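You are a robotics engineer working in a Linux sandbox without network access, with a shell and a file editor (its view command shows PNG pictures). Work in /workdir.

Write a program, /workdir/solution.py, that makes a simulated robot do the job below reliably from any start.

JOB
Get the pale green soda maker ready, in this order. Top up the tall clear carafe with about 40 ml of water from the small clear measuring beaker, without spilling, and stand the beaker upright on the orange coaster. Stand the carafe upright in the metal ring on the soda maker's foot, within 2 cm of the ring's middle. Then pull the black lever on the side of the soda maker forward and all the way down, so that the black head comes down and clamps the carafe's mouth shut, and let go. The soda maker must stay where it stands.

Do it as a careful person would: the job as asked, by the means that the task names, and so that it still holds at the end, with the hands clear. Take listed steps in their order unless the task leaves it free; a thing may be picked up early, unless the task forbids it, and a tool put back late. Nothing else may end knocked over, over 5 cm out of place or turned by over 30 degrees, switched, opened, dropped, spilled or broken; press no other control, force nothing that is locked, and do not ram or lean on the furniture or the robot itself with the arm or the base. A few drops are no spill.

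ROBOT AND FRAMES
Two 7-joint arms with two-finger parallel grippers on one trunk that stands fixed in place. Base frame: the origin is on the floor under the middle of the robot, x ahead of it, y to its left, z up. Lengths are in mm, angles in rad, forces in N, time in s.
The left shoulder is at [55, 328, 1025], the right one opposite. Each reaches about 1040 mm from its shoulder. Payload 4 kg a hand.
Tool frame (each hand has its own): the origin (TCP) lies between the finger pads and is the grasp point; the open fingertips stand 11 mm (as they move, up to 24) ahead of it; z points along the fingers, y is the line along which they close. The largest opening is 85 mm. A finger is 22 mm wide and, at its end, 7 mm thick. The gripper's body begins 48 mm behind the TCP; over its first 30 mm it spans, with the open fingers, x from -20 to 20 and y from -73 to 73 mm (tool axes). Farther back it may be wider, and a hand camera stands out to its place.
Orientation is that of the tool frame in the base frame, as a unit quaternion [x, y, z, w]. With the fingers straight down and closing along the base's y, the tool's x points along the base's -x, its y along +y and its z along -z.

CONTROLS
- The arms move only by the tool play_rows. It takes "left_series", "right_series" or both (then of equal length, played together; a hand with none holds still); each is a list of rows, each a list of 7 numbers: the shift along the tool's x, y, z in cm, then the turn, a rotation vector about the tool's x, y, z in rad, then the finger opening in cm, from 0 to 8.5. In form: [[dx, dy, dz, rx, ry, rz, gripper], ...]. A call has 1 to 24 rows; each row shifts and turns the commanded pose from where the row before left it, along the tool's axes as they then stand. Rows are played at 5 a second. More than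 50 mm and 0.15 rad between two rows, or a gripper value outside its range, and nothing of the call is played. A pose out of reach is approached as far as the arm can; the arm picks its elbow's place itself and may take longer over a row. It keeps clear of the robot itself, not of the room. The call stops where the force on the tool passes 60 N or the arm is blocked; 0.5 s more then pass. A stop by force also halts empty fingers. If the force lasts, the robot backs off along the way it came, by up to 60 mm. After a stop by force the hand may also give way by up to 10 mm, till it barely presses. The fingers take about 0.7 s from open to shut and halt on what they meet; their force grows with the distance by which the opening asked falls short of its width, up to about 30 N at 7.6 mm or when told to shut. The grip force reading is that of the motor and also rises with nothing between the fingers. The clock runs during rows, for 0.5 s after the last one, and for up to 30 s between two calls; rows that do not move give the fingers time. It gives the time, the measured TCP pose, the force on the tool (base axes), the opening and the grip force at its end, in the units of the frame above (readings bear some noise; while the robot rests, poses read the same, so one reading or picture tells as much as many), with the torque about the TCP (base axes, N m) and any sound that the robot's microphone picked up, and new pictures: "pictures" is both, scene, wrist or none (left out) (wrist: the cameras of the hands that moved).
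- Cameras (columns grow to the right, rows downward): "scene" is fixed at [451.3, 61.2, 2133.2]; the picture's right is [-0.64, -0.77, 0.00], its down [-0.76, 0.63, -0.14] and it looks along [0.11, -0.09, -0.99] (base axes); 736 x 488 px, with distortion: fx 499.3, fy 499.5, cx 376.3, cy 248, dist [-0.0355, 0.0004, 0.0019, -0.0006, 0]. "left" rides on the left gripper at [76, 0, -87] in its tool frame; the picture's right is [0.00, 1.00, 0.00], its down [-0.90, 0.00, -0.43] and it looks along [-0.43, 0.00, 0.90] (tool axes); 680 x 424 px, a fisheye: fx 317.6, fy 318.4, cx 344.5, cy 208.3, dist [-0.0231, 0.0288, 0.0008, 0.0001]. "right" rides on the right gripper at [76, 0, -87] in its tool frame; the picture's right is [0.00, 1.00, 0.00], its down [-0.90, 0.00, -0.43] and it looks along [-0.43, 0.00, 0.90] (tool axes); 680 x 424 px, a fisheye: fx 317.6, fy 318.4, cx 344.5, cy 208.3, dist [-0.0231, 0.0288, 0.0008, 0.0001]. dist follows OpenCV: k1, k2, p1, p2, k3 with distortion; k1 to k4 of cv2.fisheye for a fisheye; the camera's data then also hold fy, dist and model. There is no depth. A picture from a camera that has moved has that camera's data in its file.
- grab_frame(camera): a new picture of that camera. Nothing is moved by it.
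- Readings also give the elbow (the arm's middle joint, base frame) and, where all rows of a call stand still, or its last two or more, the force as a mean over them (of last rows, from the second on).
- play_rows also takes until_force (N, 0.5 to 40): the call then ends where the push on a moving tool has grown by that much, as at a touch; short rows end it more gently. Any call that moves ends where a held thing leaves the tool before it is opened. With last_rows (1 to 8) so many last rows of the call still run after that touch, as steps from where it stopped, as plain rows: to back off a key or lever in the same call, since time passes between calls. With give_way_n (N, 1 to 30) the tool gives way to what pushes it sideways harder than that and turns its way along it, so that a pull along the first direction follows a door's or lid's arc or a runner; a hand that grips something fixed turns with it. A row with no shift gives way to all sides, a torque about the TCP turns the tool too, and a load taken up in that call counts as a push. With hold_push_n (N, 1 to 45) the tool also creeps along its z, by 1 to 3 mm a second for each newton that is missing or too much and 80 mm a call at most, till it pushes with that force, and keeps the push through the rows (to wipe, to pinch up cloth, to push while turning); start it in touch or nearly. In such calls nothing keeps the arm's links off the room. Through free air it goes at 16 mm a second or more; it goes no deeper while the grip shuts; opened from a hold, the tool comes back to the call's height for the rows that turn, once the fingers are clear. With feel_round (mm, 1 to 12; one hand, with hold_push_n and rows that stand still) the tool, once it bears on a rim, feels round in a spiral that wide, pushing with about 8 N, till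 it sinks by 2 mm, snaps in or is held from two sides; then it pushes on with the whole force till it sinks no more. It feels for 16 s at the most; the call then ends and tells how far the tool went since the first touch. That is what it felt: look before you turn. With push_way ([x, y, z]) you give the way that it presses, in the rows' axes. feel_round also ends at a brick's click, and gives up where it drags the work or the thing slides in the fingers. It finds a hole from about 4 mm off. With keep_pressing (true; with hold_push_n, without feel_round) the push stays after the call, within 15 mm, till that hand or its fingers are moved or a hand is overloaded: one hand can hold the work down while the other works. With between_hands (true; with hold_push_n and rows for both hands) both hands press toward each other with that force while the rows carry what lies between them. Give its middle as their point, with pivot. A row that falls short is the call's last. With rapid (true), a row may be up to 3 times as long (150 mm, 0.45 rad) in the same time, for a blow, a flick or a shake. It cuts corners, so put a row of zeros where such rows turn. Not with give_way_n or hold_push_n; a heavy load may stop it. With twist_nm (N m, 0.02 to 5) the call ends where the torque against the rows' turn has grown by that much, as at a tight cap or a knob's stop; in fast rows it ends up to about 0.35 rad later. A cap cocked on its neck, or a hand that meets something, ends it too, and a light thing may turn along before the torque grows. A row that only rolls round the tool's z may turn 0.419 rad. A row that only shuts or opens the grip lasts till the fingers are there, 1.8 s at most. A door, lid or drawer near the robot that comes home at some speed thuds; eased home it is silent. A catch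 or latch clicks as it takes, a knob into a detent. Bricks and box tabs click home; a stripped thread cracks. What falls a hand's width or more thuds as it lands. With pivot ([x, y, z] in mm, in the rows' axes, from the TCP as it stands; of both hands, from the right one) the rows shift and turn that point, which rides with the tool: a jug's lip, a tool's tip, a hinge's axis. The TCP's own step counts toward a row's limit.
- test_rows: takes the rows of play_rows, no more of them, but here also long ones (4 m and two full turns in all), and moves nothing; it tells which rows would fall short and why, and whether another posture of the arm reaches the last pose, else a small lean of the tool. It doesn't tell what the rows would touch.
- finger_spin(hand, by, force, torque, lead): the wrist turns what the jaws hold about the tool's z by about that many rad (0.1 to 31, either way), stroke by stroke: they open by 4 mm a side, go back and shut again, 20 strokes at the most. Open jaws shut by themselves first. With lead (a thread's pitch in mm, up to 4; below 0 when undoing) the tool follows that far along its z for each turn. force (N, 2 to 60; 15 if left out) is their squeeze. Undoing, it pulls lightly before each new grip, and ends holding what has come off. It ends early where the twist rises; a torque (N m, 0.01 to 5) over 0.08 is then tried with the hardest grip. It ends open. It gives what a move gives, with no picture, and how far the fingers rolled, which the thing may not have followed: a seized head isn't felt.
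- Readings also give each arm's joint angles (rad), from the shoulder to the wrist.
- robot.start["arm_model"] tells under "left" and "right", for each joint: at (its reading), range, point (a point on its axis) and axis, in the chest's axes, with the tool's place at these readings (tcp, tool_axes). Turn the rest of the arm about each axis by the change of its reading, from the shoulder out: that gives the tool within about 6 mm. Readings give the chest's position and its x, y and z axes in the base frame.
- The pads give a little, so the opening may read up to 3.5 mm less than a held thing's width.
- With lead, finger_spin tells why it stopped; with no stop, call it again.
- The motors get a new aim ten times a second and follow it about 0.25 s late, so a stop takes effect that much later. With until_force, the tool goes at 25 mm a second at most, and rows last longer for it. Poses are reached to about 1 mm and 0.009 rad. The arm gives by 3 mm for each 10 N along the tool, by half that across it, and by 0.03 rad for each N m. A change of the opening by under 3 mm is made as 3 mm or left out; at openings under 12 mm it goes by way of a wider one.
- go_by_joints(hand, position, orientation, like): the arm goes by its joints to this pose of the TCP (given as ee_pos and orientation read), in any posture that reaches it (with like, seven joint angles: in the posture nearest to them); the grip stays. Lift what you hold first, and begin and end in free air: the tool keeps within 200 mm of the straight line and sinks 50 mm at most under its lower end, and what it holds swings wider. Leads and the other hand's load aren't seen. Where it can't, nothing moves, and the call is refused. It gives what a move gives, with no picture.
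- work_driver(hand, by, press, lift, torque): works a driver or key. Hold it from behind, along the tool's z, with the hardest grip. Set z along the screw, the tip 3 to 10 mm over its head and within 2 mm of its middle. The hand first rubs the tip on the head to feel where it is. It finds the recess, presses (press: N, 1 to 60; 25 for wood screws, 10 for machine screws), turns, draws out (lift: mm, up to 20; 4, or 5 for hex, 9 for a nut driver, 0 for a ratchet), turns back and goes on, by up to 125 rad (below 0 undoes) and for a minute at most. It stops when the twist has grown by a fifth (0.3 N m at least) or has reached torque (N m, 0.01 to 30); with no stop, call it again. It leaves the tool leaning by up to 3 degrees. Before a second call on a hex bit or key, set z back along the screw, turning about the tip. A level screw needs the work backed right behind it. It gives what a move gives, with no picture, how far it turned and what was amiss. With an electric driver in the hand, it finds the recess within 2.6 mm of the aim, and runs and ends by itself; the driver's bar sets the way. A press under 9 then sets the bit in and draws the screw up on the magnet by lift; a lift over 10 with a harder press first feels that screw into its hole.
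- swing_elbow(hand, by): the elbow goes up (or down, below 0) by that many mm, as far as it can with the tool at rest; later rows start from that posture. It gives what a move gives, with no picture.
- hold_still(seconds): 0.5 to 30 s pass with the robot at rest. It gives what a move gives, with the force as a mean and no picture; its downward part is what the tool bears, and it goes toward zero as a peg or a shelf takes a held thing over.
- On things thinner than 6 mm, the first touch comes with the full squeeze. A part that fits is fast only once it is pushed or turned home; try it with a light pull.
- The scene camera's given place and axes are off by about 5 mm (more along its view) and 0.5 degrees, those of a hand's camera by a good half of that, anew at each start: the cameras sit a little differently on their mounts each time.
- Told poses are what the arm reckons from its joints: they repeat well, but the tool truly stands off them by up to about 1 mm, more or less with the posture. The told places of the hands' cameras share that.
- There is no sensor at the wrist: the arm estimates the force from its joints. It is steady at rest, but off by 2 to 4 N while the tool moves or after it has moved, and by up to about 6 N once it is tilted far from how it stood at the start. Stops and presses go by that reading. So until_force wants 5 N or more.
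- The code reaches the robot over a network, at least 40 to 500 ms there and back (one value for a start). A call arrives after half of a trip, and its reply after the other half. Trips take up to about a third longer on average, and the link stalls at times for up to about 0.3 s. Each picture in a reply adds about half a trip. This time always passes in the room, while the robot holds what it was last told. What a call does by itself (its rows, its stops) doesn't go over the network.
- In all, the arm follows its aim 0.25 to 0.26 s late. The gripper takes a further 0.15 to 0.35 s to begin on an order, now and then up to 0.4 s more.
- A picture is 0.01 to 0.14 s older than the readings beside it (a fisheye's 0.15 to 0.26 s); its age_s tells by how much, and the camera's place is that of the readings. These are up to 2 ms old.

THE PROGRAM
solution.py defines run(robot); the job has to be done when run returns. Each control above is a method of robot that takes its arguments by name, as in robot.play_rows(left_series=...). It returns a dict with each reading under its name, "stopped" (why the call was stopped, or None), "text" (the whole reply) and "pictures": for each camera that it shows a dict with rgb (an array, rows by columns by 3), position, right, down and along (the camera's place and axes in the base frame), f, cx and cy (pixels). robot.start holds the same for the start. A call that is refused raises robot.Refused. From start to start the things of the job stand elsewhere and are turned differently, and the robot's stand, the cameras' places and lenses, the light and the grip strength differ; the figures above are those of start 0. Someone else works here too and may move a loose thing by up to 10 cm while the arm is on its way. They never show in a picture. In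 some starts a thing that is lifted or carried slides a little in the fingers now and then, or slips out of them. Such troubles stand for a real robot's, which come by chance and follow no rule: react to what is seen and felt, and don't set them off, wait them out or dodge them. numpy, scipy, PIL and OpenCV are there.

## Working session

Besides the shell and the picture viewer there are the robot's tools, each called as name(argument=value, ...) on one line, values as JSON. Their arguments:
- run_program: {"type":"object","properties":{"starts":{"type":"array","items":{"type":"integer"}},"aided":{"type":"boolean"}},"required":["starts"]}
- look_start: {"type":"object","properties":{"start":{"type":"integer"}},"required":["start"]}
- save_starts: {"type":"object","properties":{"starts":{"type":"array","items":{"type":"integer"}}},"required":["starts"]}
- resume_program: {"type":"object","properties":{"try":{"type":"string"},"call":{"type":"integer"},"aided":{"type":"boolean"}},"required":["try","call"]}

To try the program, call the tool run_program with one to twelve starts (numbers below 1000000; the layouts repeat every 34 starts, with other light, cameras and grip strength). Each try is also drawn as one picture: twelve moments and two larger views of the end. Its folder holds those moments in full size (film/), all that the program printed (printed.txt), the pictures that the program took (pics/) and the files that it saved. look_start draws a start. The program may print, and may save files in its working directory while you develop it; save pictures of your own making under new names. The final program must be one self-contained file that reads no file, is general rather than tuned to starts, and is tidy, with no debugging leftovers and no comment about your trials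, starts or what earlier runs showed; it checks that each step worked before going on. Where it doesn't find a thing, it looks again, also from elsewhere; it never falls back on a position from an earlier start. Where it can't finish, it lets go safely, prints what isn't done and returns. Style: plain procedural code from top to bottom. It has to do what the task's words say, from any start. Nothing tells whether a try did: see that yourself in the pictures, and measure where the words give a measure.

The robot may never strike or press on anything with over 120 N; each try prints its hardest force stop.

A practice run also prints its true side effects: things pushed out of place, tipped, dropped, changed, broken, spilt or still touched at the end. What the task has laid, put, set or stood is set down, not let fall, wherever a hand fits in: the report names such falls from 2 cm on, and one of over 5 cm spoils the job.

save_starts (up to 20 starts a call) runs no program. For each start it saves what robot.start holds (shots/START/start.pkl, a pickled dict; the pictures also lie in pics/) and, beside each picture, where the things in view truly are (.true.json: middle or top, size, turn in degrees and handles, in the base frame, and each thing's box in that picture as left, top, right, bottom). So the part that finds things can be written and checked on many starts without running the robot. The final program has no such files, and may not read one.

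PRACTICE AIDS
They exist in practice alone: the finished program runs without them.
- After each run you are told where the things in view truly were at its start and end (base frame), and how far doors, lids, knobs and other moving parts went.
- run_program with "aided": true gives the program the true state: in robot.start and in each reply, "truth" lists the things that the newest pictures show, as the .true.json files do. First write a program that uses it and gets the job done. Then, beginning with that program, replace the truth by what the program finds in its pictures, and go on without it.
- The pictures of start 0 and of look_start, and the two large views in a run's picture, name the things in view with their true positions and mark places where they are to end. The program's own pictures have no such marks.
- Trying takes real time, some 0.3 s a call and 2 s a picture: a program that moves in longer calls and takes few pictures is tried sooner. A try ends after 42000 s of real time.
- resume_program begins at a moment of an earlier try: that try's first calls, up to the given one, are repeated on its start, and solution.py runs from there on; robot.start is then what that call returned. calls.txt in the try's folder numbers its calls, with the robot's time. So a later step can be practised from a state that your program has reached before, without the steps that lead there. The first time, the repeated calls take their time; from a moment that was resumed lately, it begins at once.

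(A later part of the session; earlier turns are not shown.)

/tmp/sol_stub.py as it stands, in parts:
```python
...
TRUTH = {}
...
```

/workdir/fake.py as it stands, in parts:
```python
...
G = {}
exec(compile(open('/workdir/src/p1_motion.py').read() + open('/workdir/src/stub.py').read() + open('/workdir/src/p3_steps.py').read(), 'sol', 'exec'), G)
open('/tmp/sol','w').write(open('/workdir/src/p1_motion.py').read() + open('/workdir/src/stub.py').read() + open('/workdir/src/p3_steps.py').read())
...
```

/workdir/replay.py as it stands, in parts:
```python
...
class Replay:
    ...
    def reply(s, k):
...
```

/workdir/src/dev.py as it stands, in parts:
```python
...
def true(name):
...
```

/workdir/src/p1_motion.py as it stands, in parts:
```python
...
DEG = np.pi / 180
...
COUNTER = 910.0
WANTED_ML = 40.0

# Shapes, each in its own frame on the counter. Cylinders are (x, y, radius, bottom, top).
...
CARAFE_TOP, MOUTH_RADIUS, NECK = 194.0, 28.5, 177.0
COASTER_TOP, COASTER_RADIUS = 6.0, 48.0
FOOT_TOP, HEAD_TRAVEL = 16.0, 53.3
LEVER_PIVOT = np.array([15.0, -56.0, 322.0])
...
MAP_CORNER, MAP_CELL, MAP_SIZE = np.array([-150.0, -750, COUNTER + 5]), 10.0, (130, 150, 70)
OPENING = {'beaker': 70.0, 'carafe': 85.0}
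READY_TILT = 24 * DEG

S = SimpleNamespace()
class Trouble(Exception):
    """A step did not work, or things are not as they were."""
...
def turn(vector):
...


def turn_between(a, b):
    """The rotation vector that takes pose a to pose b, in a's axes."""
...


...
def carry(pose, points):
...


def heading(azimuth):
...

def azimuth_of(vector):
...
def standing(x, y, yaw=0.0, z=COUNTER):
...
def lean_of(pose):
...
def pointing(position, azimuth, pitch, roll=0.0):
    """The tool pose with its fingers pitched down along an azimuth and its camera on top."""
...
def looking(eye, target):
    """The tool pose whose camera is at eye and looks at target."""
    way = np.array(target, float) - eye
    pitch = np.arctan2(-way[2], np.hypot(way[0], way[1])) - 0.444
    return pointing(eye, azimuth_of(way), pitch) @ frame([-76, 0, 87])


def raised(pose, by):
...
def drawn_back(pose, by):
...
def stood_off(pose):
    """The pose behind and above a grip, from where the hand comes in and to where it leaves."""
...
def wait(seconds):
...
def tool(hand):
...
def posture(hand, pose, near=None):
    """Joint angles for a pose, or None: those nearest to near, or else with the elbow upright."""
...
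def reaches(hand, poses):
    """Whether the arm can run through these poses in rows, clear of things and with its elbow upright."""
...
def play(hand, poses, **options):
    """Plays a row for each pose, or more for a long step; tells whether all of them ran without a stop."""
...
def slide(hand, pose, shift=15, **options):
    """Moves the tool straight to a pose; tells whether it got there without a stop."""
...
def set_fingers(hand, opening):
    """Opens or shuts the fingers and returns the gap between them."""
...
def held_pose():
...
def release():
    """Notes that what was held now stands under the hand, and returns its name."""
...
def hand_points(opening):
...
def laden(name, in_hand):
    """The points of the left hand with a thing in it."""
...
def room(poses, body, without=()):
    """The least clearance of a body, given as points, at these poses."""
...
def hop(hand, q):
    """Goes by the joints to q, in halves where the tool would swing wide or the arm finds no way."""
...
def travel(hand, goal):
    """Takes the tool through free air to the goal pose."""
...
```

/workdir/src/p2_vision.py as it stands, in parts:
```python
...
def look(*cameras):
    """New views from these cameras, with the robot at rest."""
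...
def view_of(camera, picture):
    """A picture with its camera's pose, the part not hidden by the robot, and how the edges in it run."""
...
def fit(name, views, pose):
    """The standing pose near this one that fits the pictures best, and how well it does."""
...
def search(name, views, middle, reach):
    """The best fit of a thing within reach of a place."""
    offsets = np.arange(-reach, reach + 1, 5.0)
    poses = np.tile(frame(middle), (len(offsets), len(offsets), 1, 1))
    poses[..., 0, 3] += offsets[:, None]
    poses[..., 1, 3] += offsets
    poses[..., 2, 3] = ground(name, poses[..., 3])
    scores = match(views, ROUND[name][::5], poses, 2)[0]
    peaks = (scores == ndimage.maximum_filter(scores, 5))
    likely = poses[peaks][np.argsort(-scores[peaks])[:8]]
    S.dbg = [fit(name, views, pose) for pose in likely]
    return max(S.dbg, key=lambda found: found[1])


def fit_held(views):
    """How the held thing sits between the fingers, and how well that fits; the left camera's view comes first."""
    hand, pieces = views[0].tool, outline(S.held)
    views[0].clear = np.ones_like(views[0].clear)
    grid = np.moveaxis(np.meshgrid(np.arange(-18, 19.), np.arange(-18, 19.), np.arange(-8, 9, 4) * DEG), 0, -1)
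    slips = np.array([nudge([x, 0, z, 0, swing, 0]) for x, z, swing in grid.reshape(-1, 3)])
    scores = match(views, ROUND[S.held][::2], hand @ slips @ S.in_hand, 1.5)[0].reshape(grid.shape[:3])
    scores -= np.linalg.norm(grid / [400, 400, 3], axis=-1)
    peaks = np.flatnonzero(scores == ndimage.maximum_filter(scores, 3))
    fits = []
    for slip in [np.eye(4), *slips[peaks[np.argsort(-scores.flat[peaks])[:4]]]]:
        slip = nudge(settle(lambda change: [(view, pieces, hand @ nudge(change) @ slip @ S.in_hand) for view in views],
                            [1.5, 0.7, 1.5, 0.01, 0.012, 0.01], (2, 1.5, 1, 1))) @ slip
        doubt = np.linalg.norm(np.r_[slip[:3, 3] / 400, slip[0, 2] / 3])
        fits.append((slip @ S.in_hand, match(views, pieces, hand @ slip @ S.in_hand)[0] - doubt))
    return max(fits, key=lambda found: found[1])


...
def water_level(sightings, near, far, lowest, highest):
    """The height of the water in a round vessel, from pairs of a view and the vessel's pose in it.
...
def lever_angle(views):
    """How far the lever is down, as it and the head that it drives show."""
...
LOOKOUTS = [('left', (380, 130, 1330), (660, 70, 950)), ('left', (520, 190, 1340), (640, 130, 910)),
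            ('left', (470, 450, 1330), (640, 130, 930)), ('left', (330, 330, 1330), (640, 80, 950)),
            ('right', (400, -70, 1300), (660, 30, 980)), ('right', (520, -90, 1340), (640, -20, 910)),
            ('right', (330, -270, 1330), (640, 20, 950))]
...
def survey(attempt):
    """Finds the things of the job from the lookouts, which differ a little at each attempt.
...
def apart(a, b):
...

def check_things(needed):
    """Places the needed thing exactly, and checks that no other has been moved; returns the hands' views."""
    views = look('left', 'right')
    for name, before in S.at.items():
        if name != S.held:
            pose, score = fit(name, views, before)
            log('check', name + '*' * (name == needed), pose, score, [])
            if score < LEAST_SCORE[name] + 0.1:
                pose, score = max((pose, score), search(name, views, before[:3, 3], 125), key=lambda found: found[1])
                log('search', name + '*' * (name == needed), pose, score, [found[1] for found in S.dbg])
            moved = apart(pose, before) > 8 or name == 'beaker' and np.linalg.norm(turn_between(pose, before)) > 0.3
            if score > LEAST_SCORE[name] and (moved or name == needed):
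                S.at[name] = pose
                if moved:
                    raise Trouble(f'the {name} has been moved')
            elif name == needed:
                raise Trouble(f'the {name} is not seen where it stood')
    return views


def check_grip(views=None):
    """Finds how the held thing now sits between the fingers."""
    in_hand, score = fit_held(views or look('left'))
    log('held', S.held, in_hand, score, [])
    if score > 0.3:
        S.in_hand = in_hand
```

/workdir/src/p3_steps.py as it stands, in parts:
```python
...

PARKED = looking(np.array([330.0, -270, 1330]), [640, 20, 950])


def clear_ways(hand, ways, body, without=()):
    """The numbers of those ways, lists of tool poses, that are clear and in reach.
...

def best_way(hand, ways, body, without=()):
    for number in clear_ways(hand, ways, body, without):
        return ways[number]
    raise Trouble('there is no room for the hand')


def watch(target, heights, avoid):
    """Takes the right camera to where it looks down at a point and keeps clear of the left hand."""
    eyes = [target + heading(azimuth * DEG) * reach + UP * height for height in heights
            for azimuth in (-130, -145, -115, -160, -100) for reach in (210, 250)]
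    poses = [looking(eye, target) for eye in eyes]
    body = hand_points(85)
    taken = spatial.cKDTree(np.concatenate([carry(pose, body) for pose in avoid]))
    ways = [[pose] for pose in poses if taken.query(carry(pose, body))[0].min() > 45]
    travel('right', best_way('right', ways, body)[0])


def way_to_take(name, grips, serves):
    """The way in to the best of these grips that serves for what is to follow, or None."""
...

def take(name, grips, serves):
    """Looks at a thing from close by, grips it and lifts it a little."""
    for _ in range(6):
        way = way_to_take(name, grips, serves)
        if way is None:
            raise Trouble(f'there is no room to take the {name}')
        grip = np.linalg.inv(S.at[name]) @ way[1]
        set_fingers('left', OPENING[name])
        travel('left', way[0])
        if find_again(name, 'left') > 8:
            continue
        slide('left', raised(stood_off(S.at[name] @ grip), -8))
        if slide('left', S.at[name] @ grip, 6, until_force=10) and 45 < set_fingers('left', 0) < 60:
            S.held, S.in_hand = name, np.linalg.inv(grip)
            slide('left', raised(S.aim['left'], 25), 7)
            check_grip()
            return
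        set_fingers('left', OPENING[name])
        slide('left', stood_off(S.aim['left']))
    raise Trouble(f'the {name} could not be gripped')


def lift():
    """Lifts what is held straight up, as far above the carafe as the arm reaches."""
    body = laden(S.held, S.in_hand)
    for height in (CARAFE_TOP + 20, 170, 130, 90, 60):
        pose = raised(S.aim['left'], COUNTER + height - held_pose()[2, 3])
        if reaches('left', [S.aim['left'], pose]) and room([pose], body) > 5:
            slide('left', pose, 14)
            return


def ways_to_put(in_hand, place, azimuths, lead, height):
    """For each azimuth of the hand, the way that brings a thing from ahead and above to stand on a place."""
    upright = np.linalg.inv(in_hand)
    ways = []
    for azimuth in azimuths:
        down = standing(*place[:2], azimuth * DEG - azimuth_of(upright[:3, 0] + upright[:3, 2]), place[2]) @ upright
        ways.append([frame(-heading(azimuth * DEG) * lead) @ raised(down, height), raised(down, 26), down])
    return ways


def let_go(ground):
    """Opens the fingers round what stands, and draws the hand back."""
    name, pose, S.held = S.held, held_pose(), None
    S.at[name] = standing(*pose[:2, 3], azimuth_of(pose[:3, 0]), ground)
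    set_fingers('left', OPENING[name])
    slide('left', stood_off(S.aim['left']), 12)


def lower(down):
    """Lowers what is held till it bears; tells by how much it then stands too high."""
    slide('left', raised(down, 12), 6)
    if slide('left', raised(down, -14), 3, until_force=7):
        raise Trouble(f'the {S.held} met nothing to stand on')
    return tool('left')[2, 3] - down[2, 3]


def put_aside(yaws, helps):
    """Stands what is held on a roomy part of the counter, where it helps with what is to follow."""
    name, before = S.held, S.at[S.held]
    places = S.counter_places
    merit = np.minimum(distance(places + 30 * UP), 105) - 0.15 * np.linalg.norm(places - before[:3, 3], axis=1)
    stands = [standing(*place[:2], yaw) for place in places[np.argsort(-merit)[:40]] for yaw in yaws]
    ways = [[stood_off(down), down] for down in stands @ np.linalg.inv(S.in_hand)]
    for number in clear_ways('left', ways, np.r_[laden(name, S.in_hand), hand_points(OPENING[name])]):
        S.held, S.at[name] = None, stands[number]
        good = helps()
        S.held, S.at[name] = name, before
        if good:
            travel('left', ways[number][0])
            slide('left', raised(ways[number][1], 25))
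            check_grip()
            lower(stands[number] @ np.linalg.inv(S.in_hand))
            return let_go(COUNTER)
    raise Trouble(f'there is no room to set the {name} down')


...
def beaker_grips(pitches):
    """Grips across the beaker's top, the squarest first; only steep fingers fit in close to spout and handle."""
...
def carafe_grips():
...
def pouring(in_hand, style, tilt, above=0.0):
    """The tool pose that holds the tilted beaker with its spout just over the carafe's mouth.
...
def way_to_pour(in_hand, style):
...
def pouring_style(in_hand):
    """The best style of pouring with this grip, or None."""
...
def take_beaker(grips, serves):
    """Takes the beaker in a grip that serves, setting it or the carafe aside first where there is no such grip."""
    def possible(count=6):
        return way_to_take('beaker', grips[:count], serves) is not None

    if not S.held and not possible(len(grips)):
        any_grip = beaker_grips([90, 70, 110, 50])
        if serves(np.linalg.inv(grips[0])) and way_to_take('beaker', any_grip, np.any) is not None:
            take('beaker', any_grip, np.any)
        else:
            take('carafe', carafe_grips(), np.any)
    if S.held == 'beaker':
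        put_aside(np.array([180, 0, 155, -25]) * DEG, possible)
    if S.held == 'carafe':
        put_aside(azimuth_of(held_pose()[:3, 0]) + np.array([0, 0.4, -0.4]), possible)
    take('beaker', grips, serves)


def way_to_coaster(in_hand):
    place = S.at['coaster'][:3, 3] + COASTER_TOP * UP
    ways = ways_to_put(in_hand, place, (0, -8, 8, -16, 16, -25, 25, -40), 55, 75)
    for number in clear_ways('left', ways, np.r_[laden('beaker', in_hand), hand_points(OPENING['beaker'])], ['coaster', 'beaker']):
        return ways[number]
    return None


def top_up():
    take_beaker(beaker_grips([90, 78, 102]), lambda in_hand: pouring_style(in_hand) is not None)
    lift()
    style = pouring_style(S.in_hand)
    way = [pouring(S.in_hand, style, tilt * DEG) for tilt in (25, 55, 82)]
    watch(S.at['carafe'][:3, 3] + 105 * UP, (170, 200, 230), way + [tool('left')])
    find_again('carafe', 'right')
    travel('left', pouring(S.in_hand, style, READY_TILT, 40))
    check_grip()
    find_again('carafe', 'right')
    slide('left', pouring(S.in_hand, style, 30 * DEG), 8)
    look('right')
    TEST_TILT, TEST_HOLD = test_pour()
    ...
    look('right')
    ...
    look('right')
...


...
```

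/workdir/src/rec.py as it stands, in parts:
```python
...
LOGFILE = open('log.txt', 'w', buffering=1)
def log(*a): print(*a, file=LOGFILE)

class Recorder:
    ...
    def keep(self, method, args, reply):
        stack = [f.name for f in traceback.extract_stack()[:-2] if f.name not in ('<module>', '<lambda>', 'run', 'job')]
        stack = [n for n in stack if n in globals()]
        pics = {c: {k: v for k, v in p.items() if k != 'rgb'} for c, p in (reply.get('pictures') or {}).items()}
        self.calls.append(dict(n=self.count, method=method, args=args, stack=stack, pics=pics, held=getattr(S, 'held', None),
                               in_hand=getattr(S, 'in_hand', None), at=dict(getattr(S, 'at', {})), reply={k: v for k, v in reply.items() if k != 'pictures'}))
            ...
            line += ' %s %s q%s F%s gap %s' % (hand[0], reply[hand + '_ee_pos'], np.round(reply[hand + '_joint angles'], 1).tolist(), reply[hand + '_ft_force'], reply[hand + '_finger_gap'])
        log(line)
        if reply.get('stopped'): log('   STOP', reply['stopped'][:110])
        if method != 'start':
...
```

```bash
cd /workdir && python - <<'E'
p=open('src/p2_vision.py').read()
p=p.replace('''    S.dbg = [fit(name, views, pose) for pose in likely]
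    return max(S.dbg, key=lambda found: found[1])
''','''    fits = [fit(name, views, pose) for pose in likely]
    S.dbg = fits
    return max(fits, key=lambda found: found[1])
''')
open('src/p2_vision.py','w').write(p)

p=open('src/p3_steps.py').read()
p=p.replace('''PARKED = looking(np.array([330.0, -270, 1330]), [640, 20, 950])


''','')
a=p.index('def take(name'); b=p.index('def ways_to_put')
p=p[:a]+'''def take(name, grips, serves):
    """Looks at a thing from close by, grips it and lifts it a little."""
    way = way_to_take(name, grips, serves)
    if way is None:
        raise Trouble(f'there is no room to take the {name}')
    grip = np.linalg.inv(S.at[name]) @ way[1]
    set_fingers('left', OPENING[name])
    travel('left', way[0])
    check_things(name)
    slide('left', raised(stood_off(S.at[name] @ grip), -8))
    if not (slide('left', S.at[name] @ grip, 6, until_force=10) and 45 < set_fingers('left', 0) < 60):
        set_fingers('left', OPENING[name])
        slide('left', stood_off(S.aim['left']))
        raise Trouble(f'the {name} could not be gripped')
    S.held, S.in_hand = name, np.linalg.inv(grip)
    slide('left', raised(S.aim['left'], 25), 7)
    check_grip(look('left'))


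def lift(*heights):
    """Lifts what is held straight up, to the first of these heights over the counter that the arm reaches."""
    for height in heights:
        rise = COUNTER + height - held_pose()[2, 3]
        pose = raised(S.aim['left'], rise)
        if rise > 0 and reaches('left', [S.aim['left'], pose]) and room([pose], laden(S.held, S.in_hand)) > 5:
            slide('left', pose, 14)
            return


'''+p[b:]
a=p.index('def let_go'); b=p.index('def lower')
p=p[:a]+'''def let_go():
    """Opens the fingers round what stands, draws the hand back and looks whether the thing has stayed."""
    name = release()
    set_fingers('left', OPENING[name])
    slide('left', stood_off(S.aim['left']), 12)
    check_things(name)


'''+p[b:]
p=p.replace('''            slide('left', raised(ways[number][1], 25))
            check_grip()
            lower(stands[number] @ np.linalg.inv(S.in_hand))
            return let_go(COUNTER)
    raise Trouble(f'there is no room to set the {name} down')
''','''            check_grip(check_things(None))
            down = stands[number] @ np.linalg.inv(S.in_hand)
            slide('left', raised(down, 25))
            lower(down)
            return let_go()
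    raise Trouble(f'there is no room to set the {name} down')


def back_off():
    """Takes the left hand, if it is empty, up or back from the things, and opens it."""
    if not S.held:
        here = S.aim['left']
        ways = [[here, raised(drawn_back(here, back), up)] for back, up in ((0, 110), (50, 70), (0, 50), (90, 0))]
        for number in clear_ways('left', ways, hand_points(S.now['left_finger_gap']), ['beaker', 'carafe']):
            slide('left', ways[number][1])
            break
        set_fingers('left', 85)
''')
p=p.replace('''    if not S.held and not possible(len(grips)):
''','''    if S.held == 'beaker' and serves(S.in_hand):
        return
    if not S.held and not possible(len(grips)):
''')
a=p.index('def way_to_coaster')
p=p[:a]+'''def pour(style, amount):
    """Tips the beaker briskly, so that the stream holds together, just as far as leaves the rest in it."""
    S.beaker_level -= amount / BEAKER_ML_PER_MM
    most = np.interp(S.beaker_level, *np.transpose(TILT_FOR_LEVEL))
    log('POUR', amount, S.beaker_level, most)
    slide('left', pouring(S.in_hand, style, 30 * DEG), 8)
    tilts = np.r_[np.linspace(30, most, 9)[1:], [most] * 5, np.linspace(most, 30, 8)[1:]]
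    play('left', [pouring(S.in_hand, style, tilt * DEG) for tilt in tilts])
    slide('left', pouring(S.in_hand, style, READY_TILT, 40), 10)
    wait(6)


def top_up():
    if S.poured > ENOUGH_ML:
        return
    take_beaker(beaker_grips([90, 78, 102]), lambda in_hand: pouring_style(in_hand) is not None)
    if S.beaker_level is None:
        S.beaker_level = water_level(S.beaker_sightings + [(look('left')[0], held_pose())], 24.3, 24.3, 25, 58)
        log('LEVEL', S.beaker_level, S.dbg)
    lift(CARAFE_TOP + 20, 170, 130, 90, 60)
    style = pouring_style(S.in_hand)
    if style is None:
        raise Trouble('there is no room to pour')
    watch(carry(S.at['carafe'], [0, 0, 105]), (170, 200, 230), way_to_pour(S.in_hand, style) + [tool('left')])
    check_things('carafe')
    travel('left', pouring(S.in_hand, style, READY_TILT, 40))
    for pours in range(4):
        views = check_things('carafe')
        check_grip(views)
        level = water_level([(views[1], S.at['carafe'])], 36.3, 33, 45, 100)
        log('LEVEL', level, S.dbg)
        S.first_level = S.first_level or level
        S.poured = (level - S.first_level) * CARAFE_ML_PER_MM
        if S.poured > ENOUGH_ML:
            return travel('right', looking(*LOOKOUTS[-1][1:]))
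        if pours < 3:
            pour(style, WANTED_ML - S.poured)
    raise Trouble('too little water has reached the carafe')


def way_to_coaster(in_hand):
    ways = ways_to_put(in_hand, carry(S.at['coaster'], [0, 0, COASTER_TOP]), (0, -8, 8, -16, 16, -25, 25, -40), 55, 75)
    body = np.r_[laden('beaker', in_hand), hand_points(OPENING['beaker'])]
    return next((ways[number] for number in clear_ways('left', ways, body, ['coaster', 'beaker'])), None)


def way_to_ring(in_hand):
    ways = ways_to_put(in_hand, carry(S.at['maker'], [0, 0, FOOT_TOP]), (-15, -25, -5, -35, 5), 125, 32)
    return next((ways[number] for number in clear_ways('left', ways, hand_points(85), ['carafe'])), None)


def stand_on(base, way_to):
    """Brings what is held over its base, looks, and lowers it till it sits there."""
    def corrected_way():
        check_grip(check_things(base))
        way = way_to(S.in_hand)
        if way is None:
            raise Trouble(f'there is no room to reach the {base}')
        return way

    slide('left', corrected_way()[1], 10)
    for _ in range(3):
        _, over, down = corrected_way()
        slide('left', over, 5)
        height = lower(down)
        log('TOUCH', height)
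        if height < 3.5:
            return let_go()
        slide('left', over, 6)
    raise Trouble(f'the {S.held} does not settle in its place')


def stands_on(name, base, within):
    return S.held != name and apart(S.at[name], S.at[base]) < within


def beaker_to_coaster():
    if not stands_on('beaker', 'coaster', 15):
        take_beaker(beaker_grips([52, 40, 64, 28]), lambda in_hand: way_to_coaster(in_hand) is not None)
        travel('left', needed(way_to_coaster(S.in_hand))[0])
        stand_on('coaster', way_to_coaster)


def carafe_to_ring():
    if not stands_on('carafe', 'maker', 8):
        if not S.held:
            take('carafe', carafe_grips(), lambda in_hand: way_to_ring(in_hand) is not None)
            lift(45)
        way = needed(way_to_ring(S.in_hand))
        travel('left', way[0])
        watch(carry(S.at['maker'], [0, 0, 110]), (170, 200, 140), way)
        stand_on('maker', way_to_ring)


def on_lever(angle):
    """The tool pose that pinches the lever when it has been pulled by this angle.

    The hand turns with the lever as far as the wrist allows, so that the pads do not drag on it.
    """
    pinched = LEVER_PIVOT + turn([0, -angle, 0]) @ [0, 0, 76]
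    return S.at['maker'] @ drawn_back(pointing(pinched, 0, max(20 * DEG - angle, -25 * DEG)), 4)


def clamp():
    travel('left', looking(carry(S.at['maker'], [-190, 130, 380]), carry(S.at['maker'], [0, 0, 220])))
    start = lever_angle(look('left'))
    log('LEVER', start / DEG)
    if start > LEVER_DOWN:
        return
    set_fingers('right', 36)
    travel('right', drawn_back(on_lever(start), 70))
    check_things('maker')
    if slide('right', on_lever(start), 6, until_force=10) and 8 < set_fingers('right', 0) < 20:
        play('right', [on_lever(angle) for angle in np.arange(start, LEVER_DOWN, 2.5 * DEG)])
        play('right', [on_lever(angle) for angle in LEVER_DOWN + np.arange(24) * DEG], until_force=13)
    set_fingers('right', 26)
    slide('right', drawn_back(S.aim['right'], 80), 10)
    end = lever_angle(check_things('maker')[:1])
    log('LEVER', end / DEG)
    if end < LEVER_DOWN:
        raise Trouble('the lever is not all the way down')


def run(robot):
    S.robot, S.now, S.held, S.at = robot, dict(robot.start), None, {}
    S.aim = {hand: tool(hand) for hand in ('left', 'right')}
    S.opening = {'left': 85.0, 'right': 85.0}
    S.mount = {camera: np.zeros(6) for camera in ('left', 'right', 'scene')}
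    S.first_view = view_of('scene', robot.start['pictures']['scene'])
    S.map, S.counter_places = np.full(MAP_SIZE, 100.0), []
    S.poured, S.beaker_level, S.first_level = 0.0, None, None

    job = {'top up the carafe': top_up, 'stand the beaker on the coaster': beaker_to_coaster,
           'stand the carafe in the ring': carafe_to_ring, 'pull the lever down': clamp}
    done = 0
    for attempt in range(8):
        try:
            if attempt:
                back_off()
            else:
                for hand, y in (('right', -320), ('left', 320)):
                    hop(hand, posture(hand, pointing([380, y, 1200], 0, 60 * DEG)))
            survey(attempt)
            for done, step in enumerate(job.values()):
                step()
            print(f'Done: about {S.poured:.0f} ml added, beaker on the coaster, carafe clamped in the ring.')
            return
        except (Trouble, robot.Refused) as trouble:
            print('Looking again, because', trouble)
            log('TROUBLE', trouble)

    try:
        if S.held:
            put_aside(azimuth_of(held_pose()[:3, 0]) + np.array([0, 0.5, -0.5, 1.5, -1.5]), lambda: True)
        back_off()
    except (Trouble, robot.Refused) as trouble:
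        print('While letting go:', trouble)
    print('Not done:', ', '.join(list(job)[done:]))
'''
p=p.replace('''def best_way(hand, ways, body, without=()):
    for number in clear_ways(hand, ways, body, without):
        return ways[number]
    raise Trouble('there is no room for the hand')
''','''def best_way(hand, ways, body, without=()):
    return next((ways[number] for number in clear_ways(hand, ways, body, without)), None)


def needed(way):
    if way is None:
        raise Trouble('there is no room for the hand')
    return way
''')
p=p.replace("travel('right', best_way('right', ways, body)[0])","travel('right', needed(best_way('right', ways, body))[0])")
p=p.replace("return next((ways[number] for number in clear_ways('left', ways, body, ['coaster', 'beaker'])), None)","return best_way('left', ways, body, ['coaster', 'beaker'])")
p=p.replace("return next((ways[number] for number in clear_ways('left', ways, hand_points(85), ['carafe'])), None)","return best_way('left', ways, hand_points(85), ['carafe'])")
p=p.replace('''    way = way_to_take(name, grips, serves)
    if way is None:
        raise Trouble(f'there is no room to take the {name}')
''','''    way = needed(way_to_take(name, grips, serves))
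''')
p=p.replace('''    style = pouring_style(S.in_hand)
    if style is None:
        raise Trouble('there is no room to pour')
''','''    style = needed(pouring_style(S.in_hand))
''')
p=p.replace('''    def corrected_way():
        check_grip(check_things(base))
        way = way_to(S.in_hand)
        if way is None:
            raise Trouble(f'there is no room to reach the {base}')
        return way

    slide('left', corrected_way()[1], 10)
    for _ in range(3):
        _, over, down = corrected_way()
''','''    check_grip(check_things(base))
    slide('left', needed(way_to(S.in_hand))[1], 10)
    for _ in range(3):
        check_grip(check_things(base))
        _, over, down = needed(way_to(S.in_hand))
''')
open('src/p3_steps.py','w').write(p)

p=open('src/p2_vision.py').read()
p=p.replace('def check_things(needed):','def check_things(wanted):').replace('name == needed','name == wanted').replace('Places the needed thing','Places the wanted thing')
p=p.replace("def check_grip(views=None):","def check_grip(views):").replace("fit_held(views or look('left'))","fit_held(views)")
open('src/p2_vision.py','w').write(p)

p=open('src/p1_motion.py').read()
p=p.replace("WANTED_ML = 40.0\n","WANTED_ML, ENOUGH_ML = 40.0, 34.0\n")
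p=p.replace("READY_TILT = 24 * DEG\n","""READY_TILT, LEVER_DOWN = 24 * DEG, 80 * DEG
BEAKER_ML_PER_MM, CARAFE_ML_PER_MM = 1.81, 4.14
# The height of the water that stays in the beaker, and the tilt in degrees that leaves it there.
TILT_FOR_LEVEL = [(8, 82), (13, 75), (16, 71), (18.7, 68), (22.3, 65), (26, 62), (33, 55)]
""")
p=p.replace("way = np.array(target, float) - eye","way = np.subtract(target, eye)")
open('src/p1_motion.py','w').write(p)

p=open('src/rec.py').read()
p=p.replace("def log(*a): print(*a, file=LOGFILE)","""TRUTH, CURVES = {}, []
TRUE_NAMES = {'beaker': 'small measuring beaker', 'carafe': 'soda carafe', 'coaster': 'cork coaster', 'maker': 'soda maker stand'}
def true_pose(name):
    t = TRUTH.get(TRUE_NAMES[name])
    if t is None: return None
    if name == 'maker': return standing(*t['top'][:2], (t['yaw'] + 90) * DEG)
    yaw = t['yaw'] * DEG * (name == 'beaker'); c = np.array(t['centre']) + 19.5 * heading(yaw) * (name == 'beaker')
    return standing(c[0], c[1], yaw, t['foot_top_z'][0])
def log(*a):
    if a[0] in ('survey', 'check', 'search', 'held'):
        kind, name, pose, score, others = a; true = true_pose(name.strip('*')); extra = ''
        if kind == 'held':
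            slip = pose @ np.linalg.inv(S.in_hand); extra = 'slip %s %s' % (np.round(slip[:3, 3], 1).tolist(), np.round(turn_between(np.eye(4), slip) / DEG, 1).tolist())
            pose = tool('left') @ pose
            if lean_of(pose) > 6 * DEG: true = None
        err = '' if true is None else 'err %s yaw %.0f' % (np.round(pose[:3, 3] - true[:3, 3], 1).tolist(), ((azimuth_of(pose[:3, 0]) - azimuth_of(true[:3, 0])) / DEG + 180) % 360 - 180 if name[0] in 'bm' else 0)
        a = ('   ##', kind, name, np.round(pose[:3, 3]).astype(int).tolist(), 'score %.2f' % score, err, extra, ' '.join('%.2f' % s for s in sorted(others)[::-1][:4]))
    elif a[0] == 'LEVEL':
        h, s = a[2]; CURVES.append((h, s)); peaks = np.flatnonzero(s == ndimage.maximum_filter(s, 15)); peaks = peaks[np.argsort(-s[peaks])[:3]]
        a = ('   ## LEVEL', ' '.join('%.1f(%.2f)' % (h[k], s[k]) for k in peaks))
    elif a[0] in ('POUR', 'TOUCH', 'LEVER', 'TROUBLE'):
        a = ('   ##', *['%.1f' % x if isinstance(x, float) else x for x in a])
    print(*a, file=LOGFILE)""")
p=p.replace("        stack = [n for n in stack if n in globals()]\n","        stack = [n for n in stack if n in globals()]\n        TRUTH.update({t['name']: t for t in reply.get('truth') or []})\n")
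p=p.replace("        log(line)\n","        if method != 'hold_still': log(line)\n")
open('src/rec.py','w').write(p)
E
cat > build.sh <<'E'
#!/bin/bash
# build.sh dev | final
cd /workdir/src
case $1 in
 dev) cat p1_motion.py p2_vision.py p3_steps.py rec.py;;
 final) cat p1_motion.py p2_vision.py p3_steps.py | grep -v -E '^\s*(log\(|S\.dbg = )';;
esac > ../solution.py
python -c "compile(open('/workdir/solution.py').read(),'s','exec')"
E
./build.sh dev; python -m pyflakes solution.py 2>/dev/null | head
```

```text
(no output)
```

run_program(starts=[0,12], aided=true)

```text
start 0: the program ran to its end; ended at 659 s after 199 calls; force stops 0; side effects: soda carafe is still touched; picture: runs/012_start0/film.png
truly, at the start (base frame, mm): small measuring beaker middle [492.0, 169.0, 945.0], turned -48.0 degrees; soda carafe middle [469.0, 42.0, 1007.0], turned -118.0 degrees; cork coaster middle [816.0, 136.0, 913.0], turned -27.0 degrees; soda maker stand top [705.0, -60.0, 926.0], turned -90.0 degrees; soda maker clamp lever middle [720.0, -114.0, 1268.0], turned to 0.1 degrees (shut 0.0, open 85.0); strawberry middle [500.0, -388.0, 929.0], turned -154.0 degrees; strawberry middle [531.0, -347.0, 929.0], turned 86.0 degrees; blue berry dish middle [530.0, -370.0, 921.0], turned 90.0 degrees; strawberry middle [554.0, -380.0, 930.0], turned -29.0 degrees; yellow pasta dish middle [565.0, 320.0, 936.0], turned 90.0 degrees; white milk pitcher middle [520.0, -150.0, 972.0], turned -90.0 degrees; pasta die ring middle [639.0, 320.0, 1035.0], turned to 60.0 degrees (shut 0.0, open 60.0); pasta maker start button middle [651.0, 275.0, 1123.0], slid to -0.0 (shut 0.0, open 3.0); blender speed dial middle [667.0, -370.0, 995.0], turned to 0.0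 degrees (shut 0.0, open 120.0); blender jug middle [760.0, -395.0, 1163.0], turned -90.0 degrees; blender lid middle [760.0, -370.0, 1272.0], turned -90.0 degrees
truly, at the end (base frame, mm): small measuring beaker middle [835.0, 135.0, 951.0], turned -180.0 degrees; soda carafe middle [472.0, 41.0, 1058.0], turned -94.0 degrees; cork coaster middle [816.0, 136.0, 913.0], turned -27.0 degrees; soda maker stand top [705.0, -60.0, 926.0], turned -90.0 degrees; soda maker clamp lever middle [720.0, -114.0, 1268.0], turned to 0.1 degrees (shut 0.0, open 85.0); white milk pitcher middle [520.0, -150.0, 972.0], turned -90.0 degrees; soda maker head middle [705.0, -60.0, 1182.0], slid to 0.2 (shut 0.0, open 53.0); blender speed dial middle [667.0, -370.0, 995.0], turned to 0.0 degrees (shut 0.0, open 120.0); strawberry middle [531.0, -347.0, 929.0], turned 86.0 degrees; soda maker middle [750.0, -60.0, 1086.0], turned -90.0 degrees; strawberry middle [554.0, -380.0, 930.0], turned -29.0 degrees; blender jug middle [760.0, -395.0, 1163.0], turned -90.0 degrees; soda maker gas button middle [730.0, -60.0, 1274.0], slid to -0.0 (shut 0.0, open 8.0); blue berry dish middle [530.0, -370.0, 921.0], turned 90.0 degrees; blender middle [760.0, -370.0, 985.0], turned -90.0 degrees; blender lid middle [760.0, -370.0, 1272.0], turned -90.0 degrees
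truly, parts that move: soda maker clamp lever turns from 0 (shut) to 85 (open) degrees: 0.1 at the start, 0.1 to 0.1 on the way, 0.1 at the end; pasta die ring turns from 0 (shut) to 60 (open) degrees: 60 at the start, 60 to 60 on the way, 60 at the end; pasta maker start button slides from 0 (shut) to 3 (open) mm: -0 at the start, -0 to -0 on the way, -0 at the end; blender speed dial turns from 0 (shut) to 120 (open) degrees: 0 at the start, 0 to 0 on the way, 0 at the end; soda maker head slides from 0 (shut) to 53 (open) mm: 0.2 at the start, 0.2 to 0.2 on the way, 0.2 at the end; soda maker gas button slides from 0 (shut) to 8 (open) mm: -0 at the start, -0 to -0 on the way, -0 at the end; pasta maker lid turns from 0 (shut) to 98 (open) degrees: -0 at the start, -0 to -0 on the way, -0 at the end; cutlery top drawer slides from 0 (shut) to 445 (open) mm: 0 at the start, 0 to 0 on the way, 0 at the end
Looking again, because the beaker has been moved
Looking again, because the coaster has been moved
Looking again, because the beaker has been moved
Looking again, because the coaster was not found
Looking again, because the coaster was not found
Looking again, because the beaker has been moved
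Looking again, because the coaster was not found
Looking again, because the beaker has been moved
While letting go: the beaker has been moved
Not done: stand the carafe in the ring, pull the lever down

start 12: the program ran to its end; ended at 953 s after 338 calls; force stops 0; side effects: none; picture: runs/012_start12/film.png
truly, at the start (base frame, mm): small measuring beaker middle [585.0, -33.0, 945.0], turned 174.0 degrees; soda carafe middle [533.0, 88.0, 1007.0], turned -45.0 degrees; cork coaster middle [758.0, 91.0, 913.0], turned 29.0 degrees; soda maker stand top [755.0, -60.0, 926.0], turned -90.0 degrees; soda maker clamp lever middle [770.0, -114.0, 1268.0], turned to 0.1 degrees (shut 0.0, open 85.0); strawberry middle [550.0, -388.0, 929.0], turned -154.0 degrees; strawberry middle [581.0, -347.0, 929.0], turned 86.0 degrees; blue berry dish middle [580.0, -370.0, 921.0], turned 90.0 degrees; strawberry middle [604.0, -380.0, 930.0], turned -29.0 degrees; white milk pitcher middle [570.0, -150.0, 972.0], turned -90.0 degrees; yellow pasta dish middle [615.0, 320.0, 936.0], turned 90.0 degrees; pasta die ring middle [689.0, 320.0, 1035.0], turned to 60.0 degrees (shut 0.0, open 60.0); pasta maker start button middle [701.0, 275.0, 1123.0], slid to -0.0 (shut 0.0, open 3.0); blender speed dial middle [717.0, -370.0, 995.0], turned to 0.0 degrees (shut 0.0, open 120.0); flour crock middle [610.0, 660.0, 965.0], turned -90.0 degrees; blender jug middle [810.0, -395.0, 1163.0], turned -90.0 degrees
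truly, at the end (base frame, mm): small measuring beaker middle [611.0, -30.0, 945.0], turned 180.0 degrees; soda carafe middle [533.0, 88.0, 1007.0], turned -45.0 degrees; cork coaster middle [758.0, 91.0, 913.0], turned 29.0 degrees; soda maker stand top [755.0, -60.0, 926.0], turned -90.0 degrees; soda maker clamp lever middle [770.0, -114.0, 1268.0], turned to 0.1 degrees (shut 0.0, open 85.0); soda maker head middle [755.0, -60.0, 1182.0], slid to 0.2 (shut 0.0, open 53.0); soda maker gas button middle [780.0, -60.0, 1274.0], slid to -0.0 (shut 0.0, open 8.0); white milk pitcher middle [571.0, -154.0, 972.0], turned -94.0 degrees; soda maker middle [800.0, -60.0, 1086.0], turned -90.0 degrees; pasta maker start button middle [701.0, 275.0, 1123.0], slid to -0.0 (shut 0.0, open 3.0); strawberry middle [550.0, -388.0, 929.0], turned -154.0 degrees; pasta die ring middle [689.0, 320.0, 1035.0], turned to 60.0 degrees (shut 0.0, open 60.0); blue berry dish middle [580.0, -370.0, 921.0], turned 90.0 degrees; strawberry middle [604.0, -380.0, 930.0], turned -29.0 degrees; blender speed dial middle [717.0, -370.0, 995.0], turned to 0.0 degrees (shut 0.0, open 120.0); blender lid middle [810.0, -370.0, 1272.0], turned -90.0 degrees
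truly, parts that move: soda maker clamp lever turns from 0 (shut) to 85 (open) degrees: 0.1 at the start, 0.1 to 0.1 on the way, 0.1 at the end; pasta die ring turns from 0 (shut) to 60 (open) degrees: 60 at the start, 60 to 60 on the way, 60 at the end; pasta maker start button slides from 0 (shut) to 3 (open) mm: -0 at the start, -0 to -0 on the way, -0 at the end; blender speed dial turns from 0 (shut) to 120 (open) degrees: 0 at the start, 0 to 0 on the way, 0 at the end; soda maker head slides from 0 (shut) to 53 (open) mm: 0.2 at the start, 0.2 to 0.2 on the way, 0.2 at the end; soda maker gas button slides from 0 (shut) to 8 (open) mm: -0 at the start, -0 to -0 on the way, -0 at the end; pasta maker lid turns from 0 (shut) to 98 (open) degrees: -0 at the start, -0 to -0 on the way, -0 at the end; food tub top drawer slides from 0 (shut) to 445 (open) mm: 0 at the start, 0 to 0 on the way, 0 at the end
Looking again, because the beaker could not be gripped
Looking again, because the beaker could not be gripped
Looking again, because the beaker could not be gripped
Looking again, because the beaker could not be gripped
Looking again, because the beaker could not be gripped
Looking again, because the beaker could not be gripped
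Looking again, because the beaker could not be gripped
Looking again, because the beaker could not be gripped
Not done: stand the beaker on the coaster, stand the carafe in the ring, pull the lever down
```

```bash
cd /workdir && grep -E '##|STOP' runs/012_start0/log.txt | cut -c1-150 | head -70
```

```text
   ## survey maker [704, -59, 910] score 0.96 err [-1.3, 0.7, 0.0] yaw -0  0.96 0.28 0.21 0.16
   ## survey coaster [817, 136, 910] score 1.12 err [1.0, -0.1, 0.0] yaw 0  1.12 0.31 0.00 0.00
   ## survey carafe [468, 42, 910] score 0.65 err [-0.7, 0.0, 0.0] yaw 0  0.65 0.25 0.24 0.22
   ## survey beaker [505, 154, 910] score 0.45 err [-0.2, -0.2, 0.0] yaw -0  0.45 0.28 0.26 0.20
   ## check maker [704, -59, 910] score 0.96 err [-1.3, 1.2, 0.0] yaw 0  
   ## check coaster [815, 136, 910] score 1.29 err [-1.5, 0.3, 0.0] yaw 0  
   ## check carafe [469, 43, 910] score 0.74 err [0.4, 0.6, 0.0] yaw 0  
   ## check beaker* [506, 155, 910] score 0.47 err [0.5, 0.9, 0.0] yaw 4  
   ## held beaker [507, 156, 935] score 0.72 err [0.6, 0.6, -0.2] yaw 4 slip [0.4, 1.7, 0.2] [0.1, -0.3, -0.1] 
   ## LEVEL 37.1(3.66) 57.9(0.68) 55.3(0.57)
   ## check maker [703, -60, 910] score 0.82 err [-1.5, 0.5, 0.0] yaw 0  
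   ## check coaster [815, 137, 910] score 1.49 err [-1.0, 0.7, 0.0] yaw 0  
   ## check carafe* [469, 43, 910] score 0.79 err [0.3, 1.0, 0.0] yaw 0  
   ## check maker [703, -59, 910] score 1.14 err [-2.0, 1.3, 0.0] yaw -0  
   ## check coaster [814, 137, 910] score 1.57 err [-1.8, 1.4, 0.0] yaw 0  
   ## check carafe* [469, 42, 910] score 0.61 err [-0.3, 0.2, 0.0] yaw 0  
   ## held beaker [498, -16, 1138] score 0.57  slip [-0.8, -1.5, 0.2] [0.2, -0.1, -0.1] 
   ## LEVEL 67.5(0.42) 58.5(0.17) 53.4(0.14)
   ## POUR 40.0 15.0 72.3
   ## check maker [703, -59, 910] score 1.15 err [-2.1, 1.0, 0.0] yaw -0  
   ## check coaster [814, 137, 910] score 1.57 err [-2.0, 1.0, 0.0] yaw 0  
   ## check carafe* [469, 42, 910] score 0.54 err [-0.3, 0.3, 0.0] yaw 0  
   ## held beaker [496, -18, 1137] score 0.53  slip [-0.2, 0.0, 0.3] [0.1, -0.0, 0.3] 
   ## LEVEL 76.6(0.42) 58.7(0.17) 53.0(0.13)
   ## check maker [704, -58, 910] score 0.87 err [-1.3, 1.5, 0.0] yaw 0  
   ## check coaster [813, 137, 910] score 1.06 err [-3.1, 0.7, 0.0] yaw 0  
   ## check carafe [467, 43, 910] score 0.73 err [-1.6, 0.9, 0.0] yaw 0  
   ## held beaker [590, 130, 1004] score 0.64 err [-1.2, 0.1, -0.5] yaw 3 slip [0.7, -0.0, 0.2] [-0.1, -0.1, 0.5] 
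   STOP stopped in row 8 (left hand): the force on the tool changed by as much as was asked; the commanded pose now li
   ## check maker [704, -58, 910] score 0.88 err [-1.2, 1.6, 0.0] yaw 0  
   ## check coaster [813, 137, 910] score 1.06 err [-3.1, 0.7, 0.0] yaw 0  
   ## check carafe [467, 43, 910] score 0.66 err [-1.9, 0.8, 0.0] yaw 0  
   ## check beaker* [590, 131, 910] score 0.51 err [-1.0, 0.6, 0.0] yaw 2  
   ## check maker [703, -58, 910] score 1.04 err [-1.5, 1.5, 0.0] yaw 0  
   ## check coaster [814, 136, 910] score 1.34 err [-1.9, -0.3, 0.0] yaw 0  
   ## check carafe [467, 42, 910] score 0.60 err [-1.7, 0.1, 0.0] yaw 0  
   ## check beaker* [590, 130, 910] score 0.53 err [-1.1, 0.3, 0.0] yaw -2  
   ## held beaker [591, 130, 934] score 0.61 err [-0.7, 0.0, -0.6] yaw -1 slip [0.4, 0.0, 0.5] [0.5, -0.5, -0.8] 
   ## check maker [704, -58, 910] score 0.89 err [-0.7, 2.1, 0.0] yaw -1  
   ## check coaster* [814, 136, 910] score 1.29 err [-1.8, -0.3, 0.0] yaw 0  
   ## check carafe [468, 43, 910] score 0.70 err [-1.0, 0.5, 0.0] yaw 0  
   ## held beaker [757, 136, 986] score 0.72 err [-0.6, -0.8, 1.1] yaw 1 slip [-2.6, 0.3, 4.1] [-0.1, -0.8, 0.5] 
   ## check maker [704, -58, 910] score 0.72 err [-0.6, 1.7, 0.0] yaw -0  
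   ## check coaster* [814, 136, 910] score 0.78 err [-1.9, -0.2, 0.0] yaw 0  
   ## check carafe [468, 43, 910] score 0.70 err [-0.9, 0.6, 0.0] yaw 0  
   ## held beaker [814, 136, 941] score 0.72 err [-0.5, -0.5, -0.2] yaw 1 slip [-1.0, 0.1, 0.5] [0.1, -0.0, 0.0] 
   STOP stopped in row 8 (left hand): the force on the tool changed by as much as was asked; the commanded pose now li
   ## TOUCH -0.6
   ## check maker [704, -58, 910] score 0.84 err [-0.8, 1.6, 0.0] yaw -0  
   ## check coaster [815, 136, 910] score 1.28 err [-1.5, -0.2, 0.0] yaw 0  
   ## check carafe [468, 43, 910] score 0.72 err [-0.9, 0.6, 0.0] yaw 0  
   ## check beaker* [814, 135, 916] score 0.63 err [-1.2, 0.4, 0.0] yaw -0  
   ## check maker [702, -60, 910] score 1.04 err [-3.5, 0.3, 0.0] yaw -0  
   ## check coaster [813, 135, 910] score 1.03 err [-2.9, -1.0, 0.0] yaw 0  
   ## check carafe* [468, 42, 910] score 0.72 err [-0.7, -0.5, 0.0] yaw 0  
   ## check beaker [814, 136, 916] score 0.57 err [-1.2, 0.6, 0.0] yaw 4  
   ## held carafe [469, 43, 932] score 0.64 err [0.1, -0.3, -1.1] yaw 0 slip [-2.3, 0.2, 1.7] [0.0, -0.2, 0.3] 
   ## check maker* [704, -60, 910] score 0.80 err [-1.4, -0.5, 0.0] yaw 0  
   ## check coaster [814, 136, 910] score 0.82 err [-2.1, -0.4, 0.0] yaw 0  
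   ## check beaker [814, 135, 916] score 0.54 err [-1.8, 0.1, 0.0] yaw -110  
   ## TROUBLE the beaker has been moved
   ## survey maker [701, -59, 910] score 0.93 err [-4.2, 0.6, 0.0] yaw 0  0.93 0.46 0.45 0.41
   ## survey coaster [770, 135, 910] score 0.67 err [-46.0, -1.1, 0.0] yaw 0  0.67 0.00 0.00 0.00
   ## survey beaker [319, 185, 910] score 0.54 err [-496.6, 50.0, -6.0] yaw 52  0.54 0.54 0.42 0.42
   ## check maker [701, -60, 910] score 0.92 err [-4.2, -0.1, 0.0] yaw 0  
   ## check coaster [769, 135, 910] score 0.02 err [-46.6, -1.4, 0.0] yaw 0  
   ## search coaster [811, 135, 910] score 0.73 err [-5.3, -0.8, 0.0] yaw 0  0.73 0.24 0.17 0.00
   ## TROUBLE the coaster has been moved
   ## survey maker [703, -59, 910] score 1.10 err [-1.8, 0.7, 0.0] yaw 0  1.10 0.34 0.28 0.28
   ## survey coaster [812, 136, 910] score 1.13 err [-3.7, 0.4, 0.0] yaw 0  1.13 0.00 0.00 0.00
```

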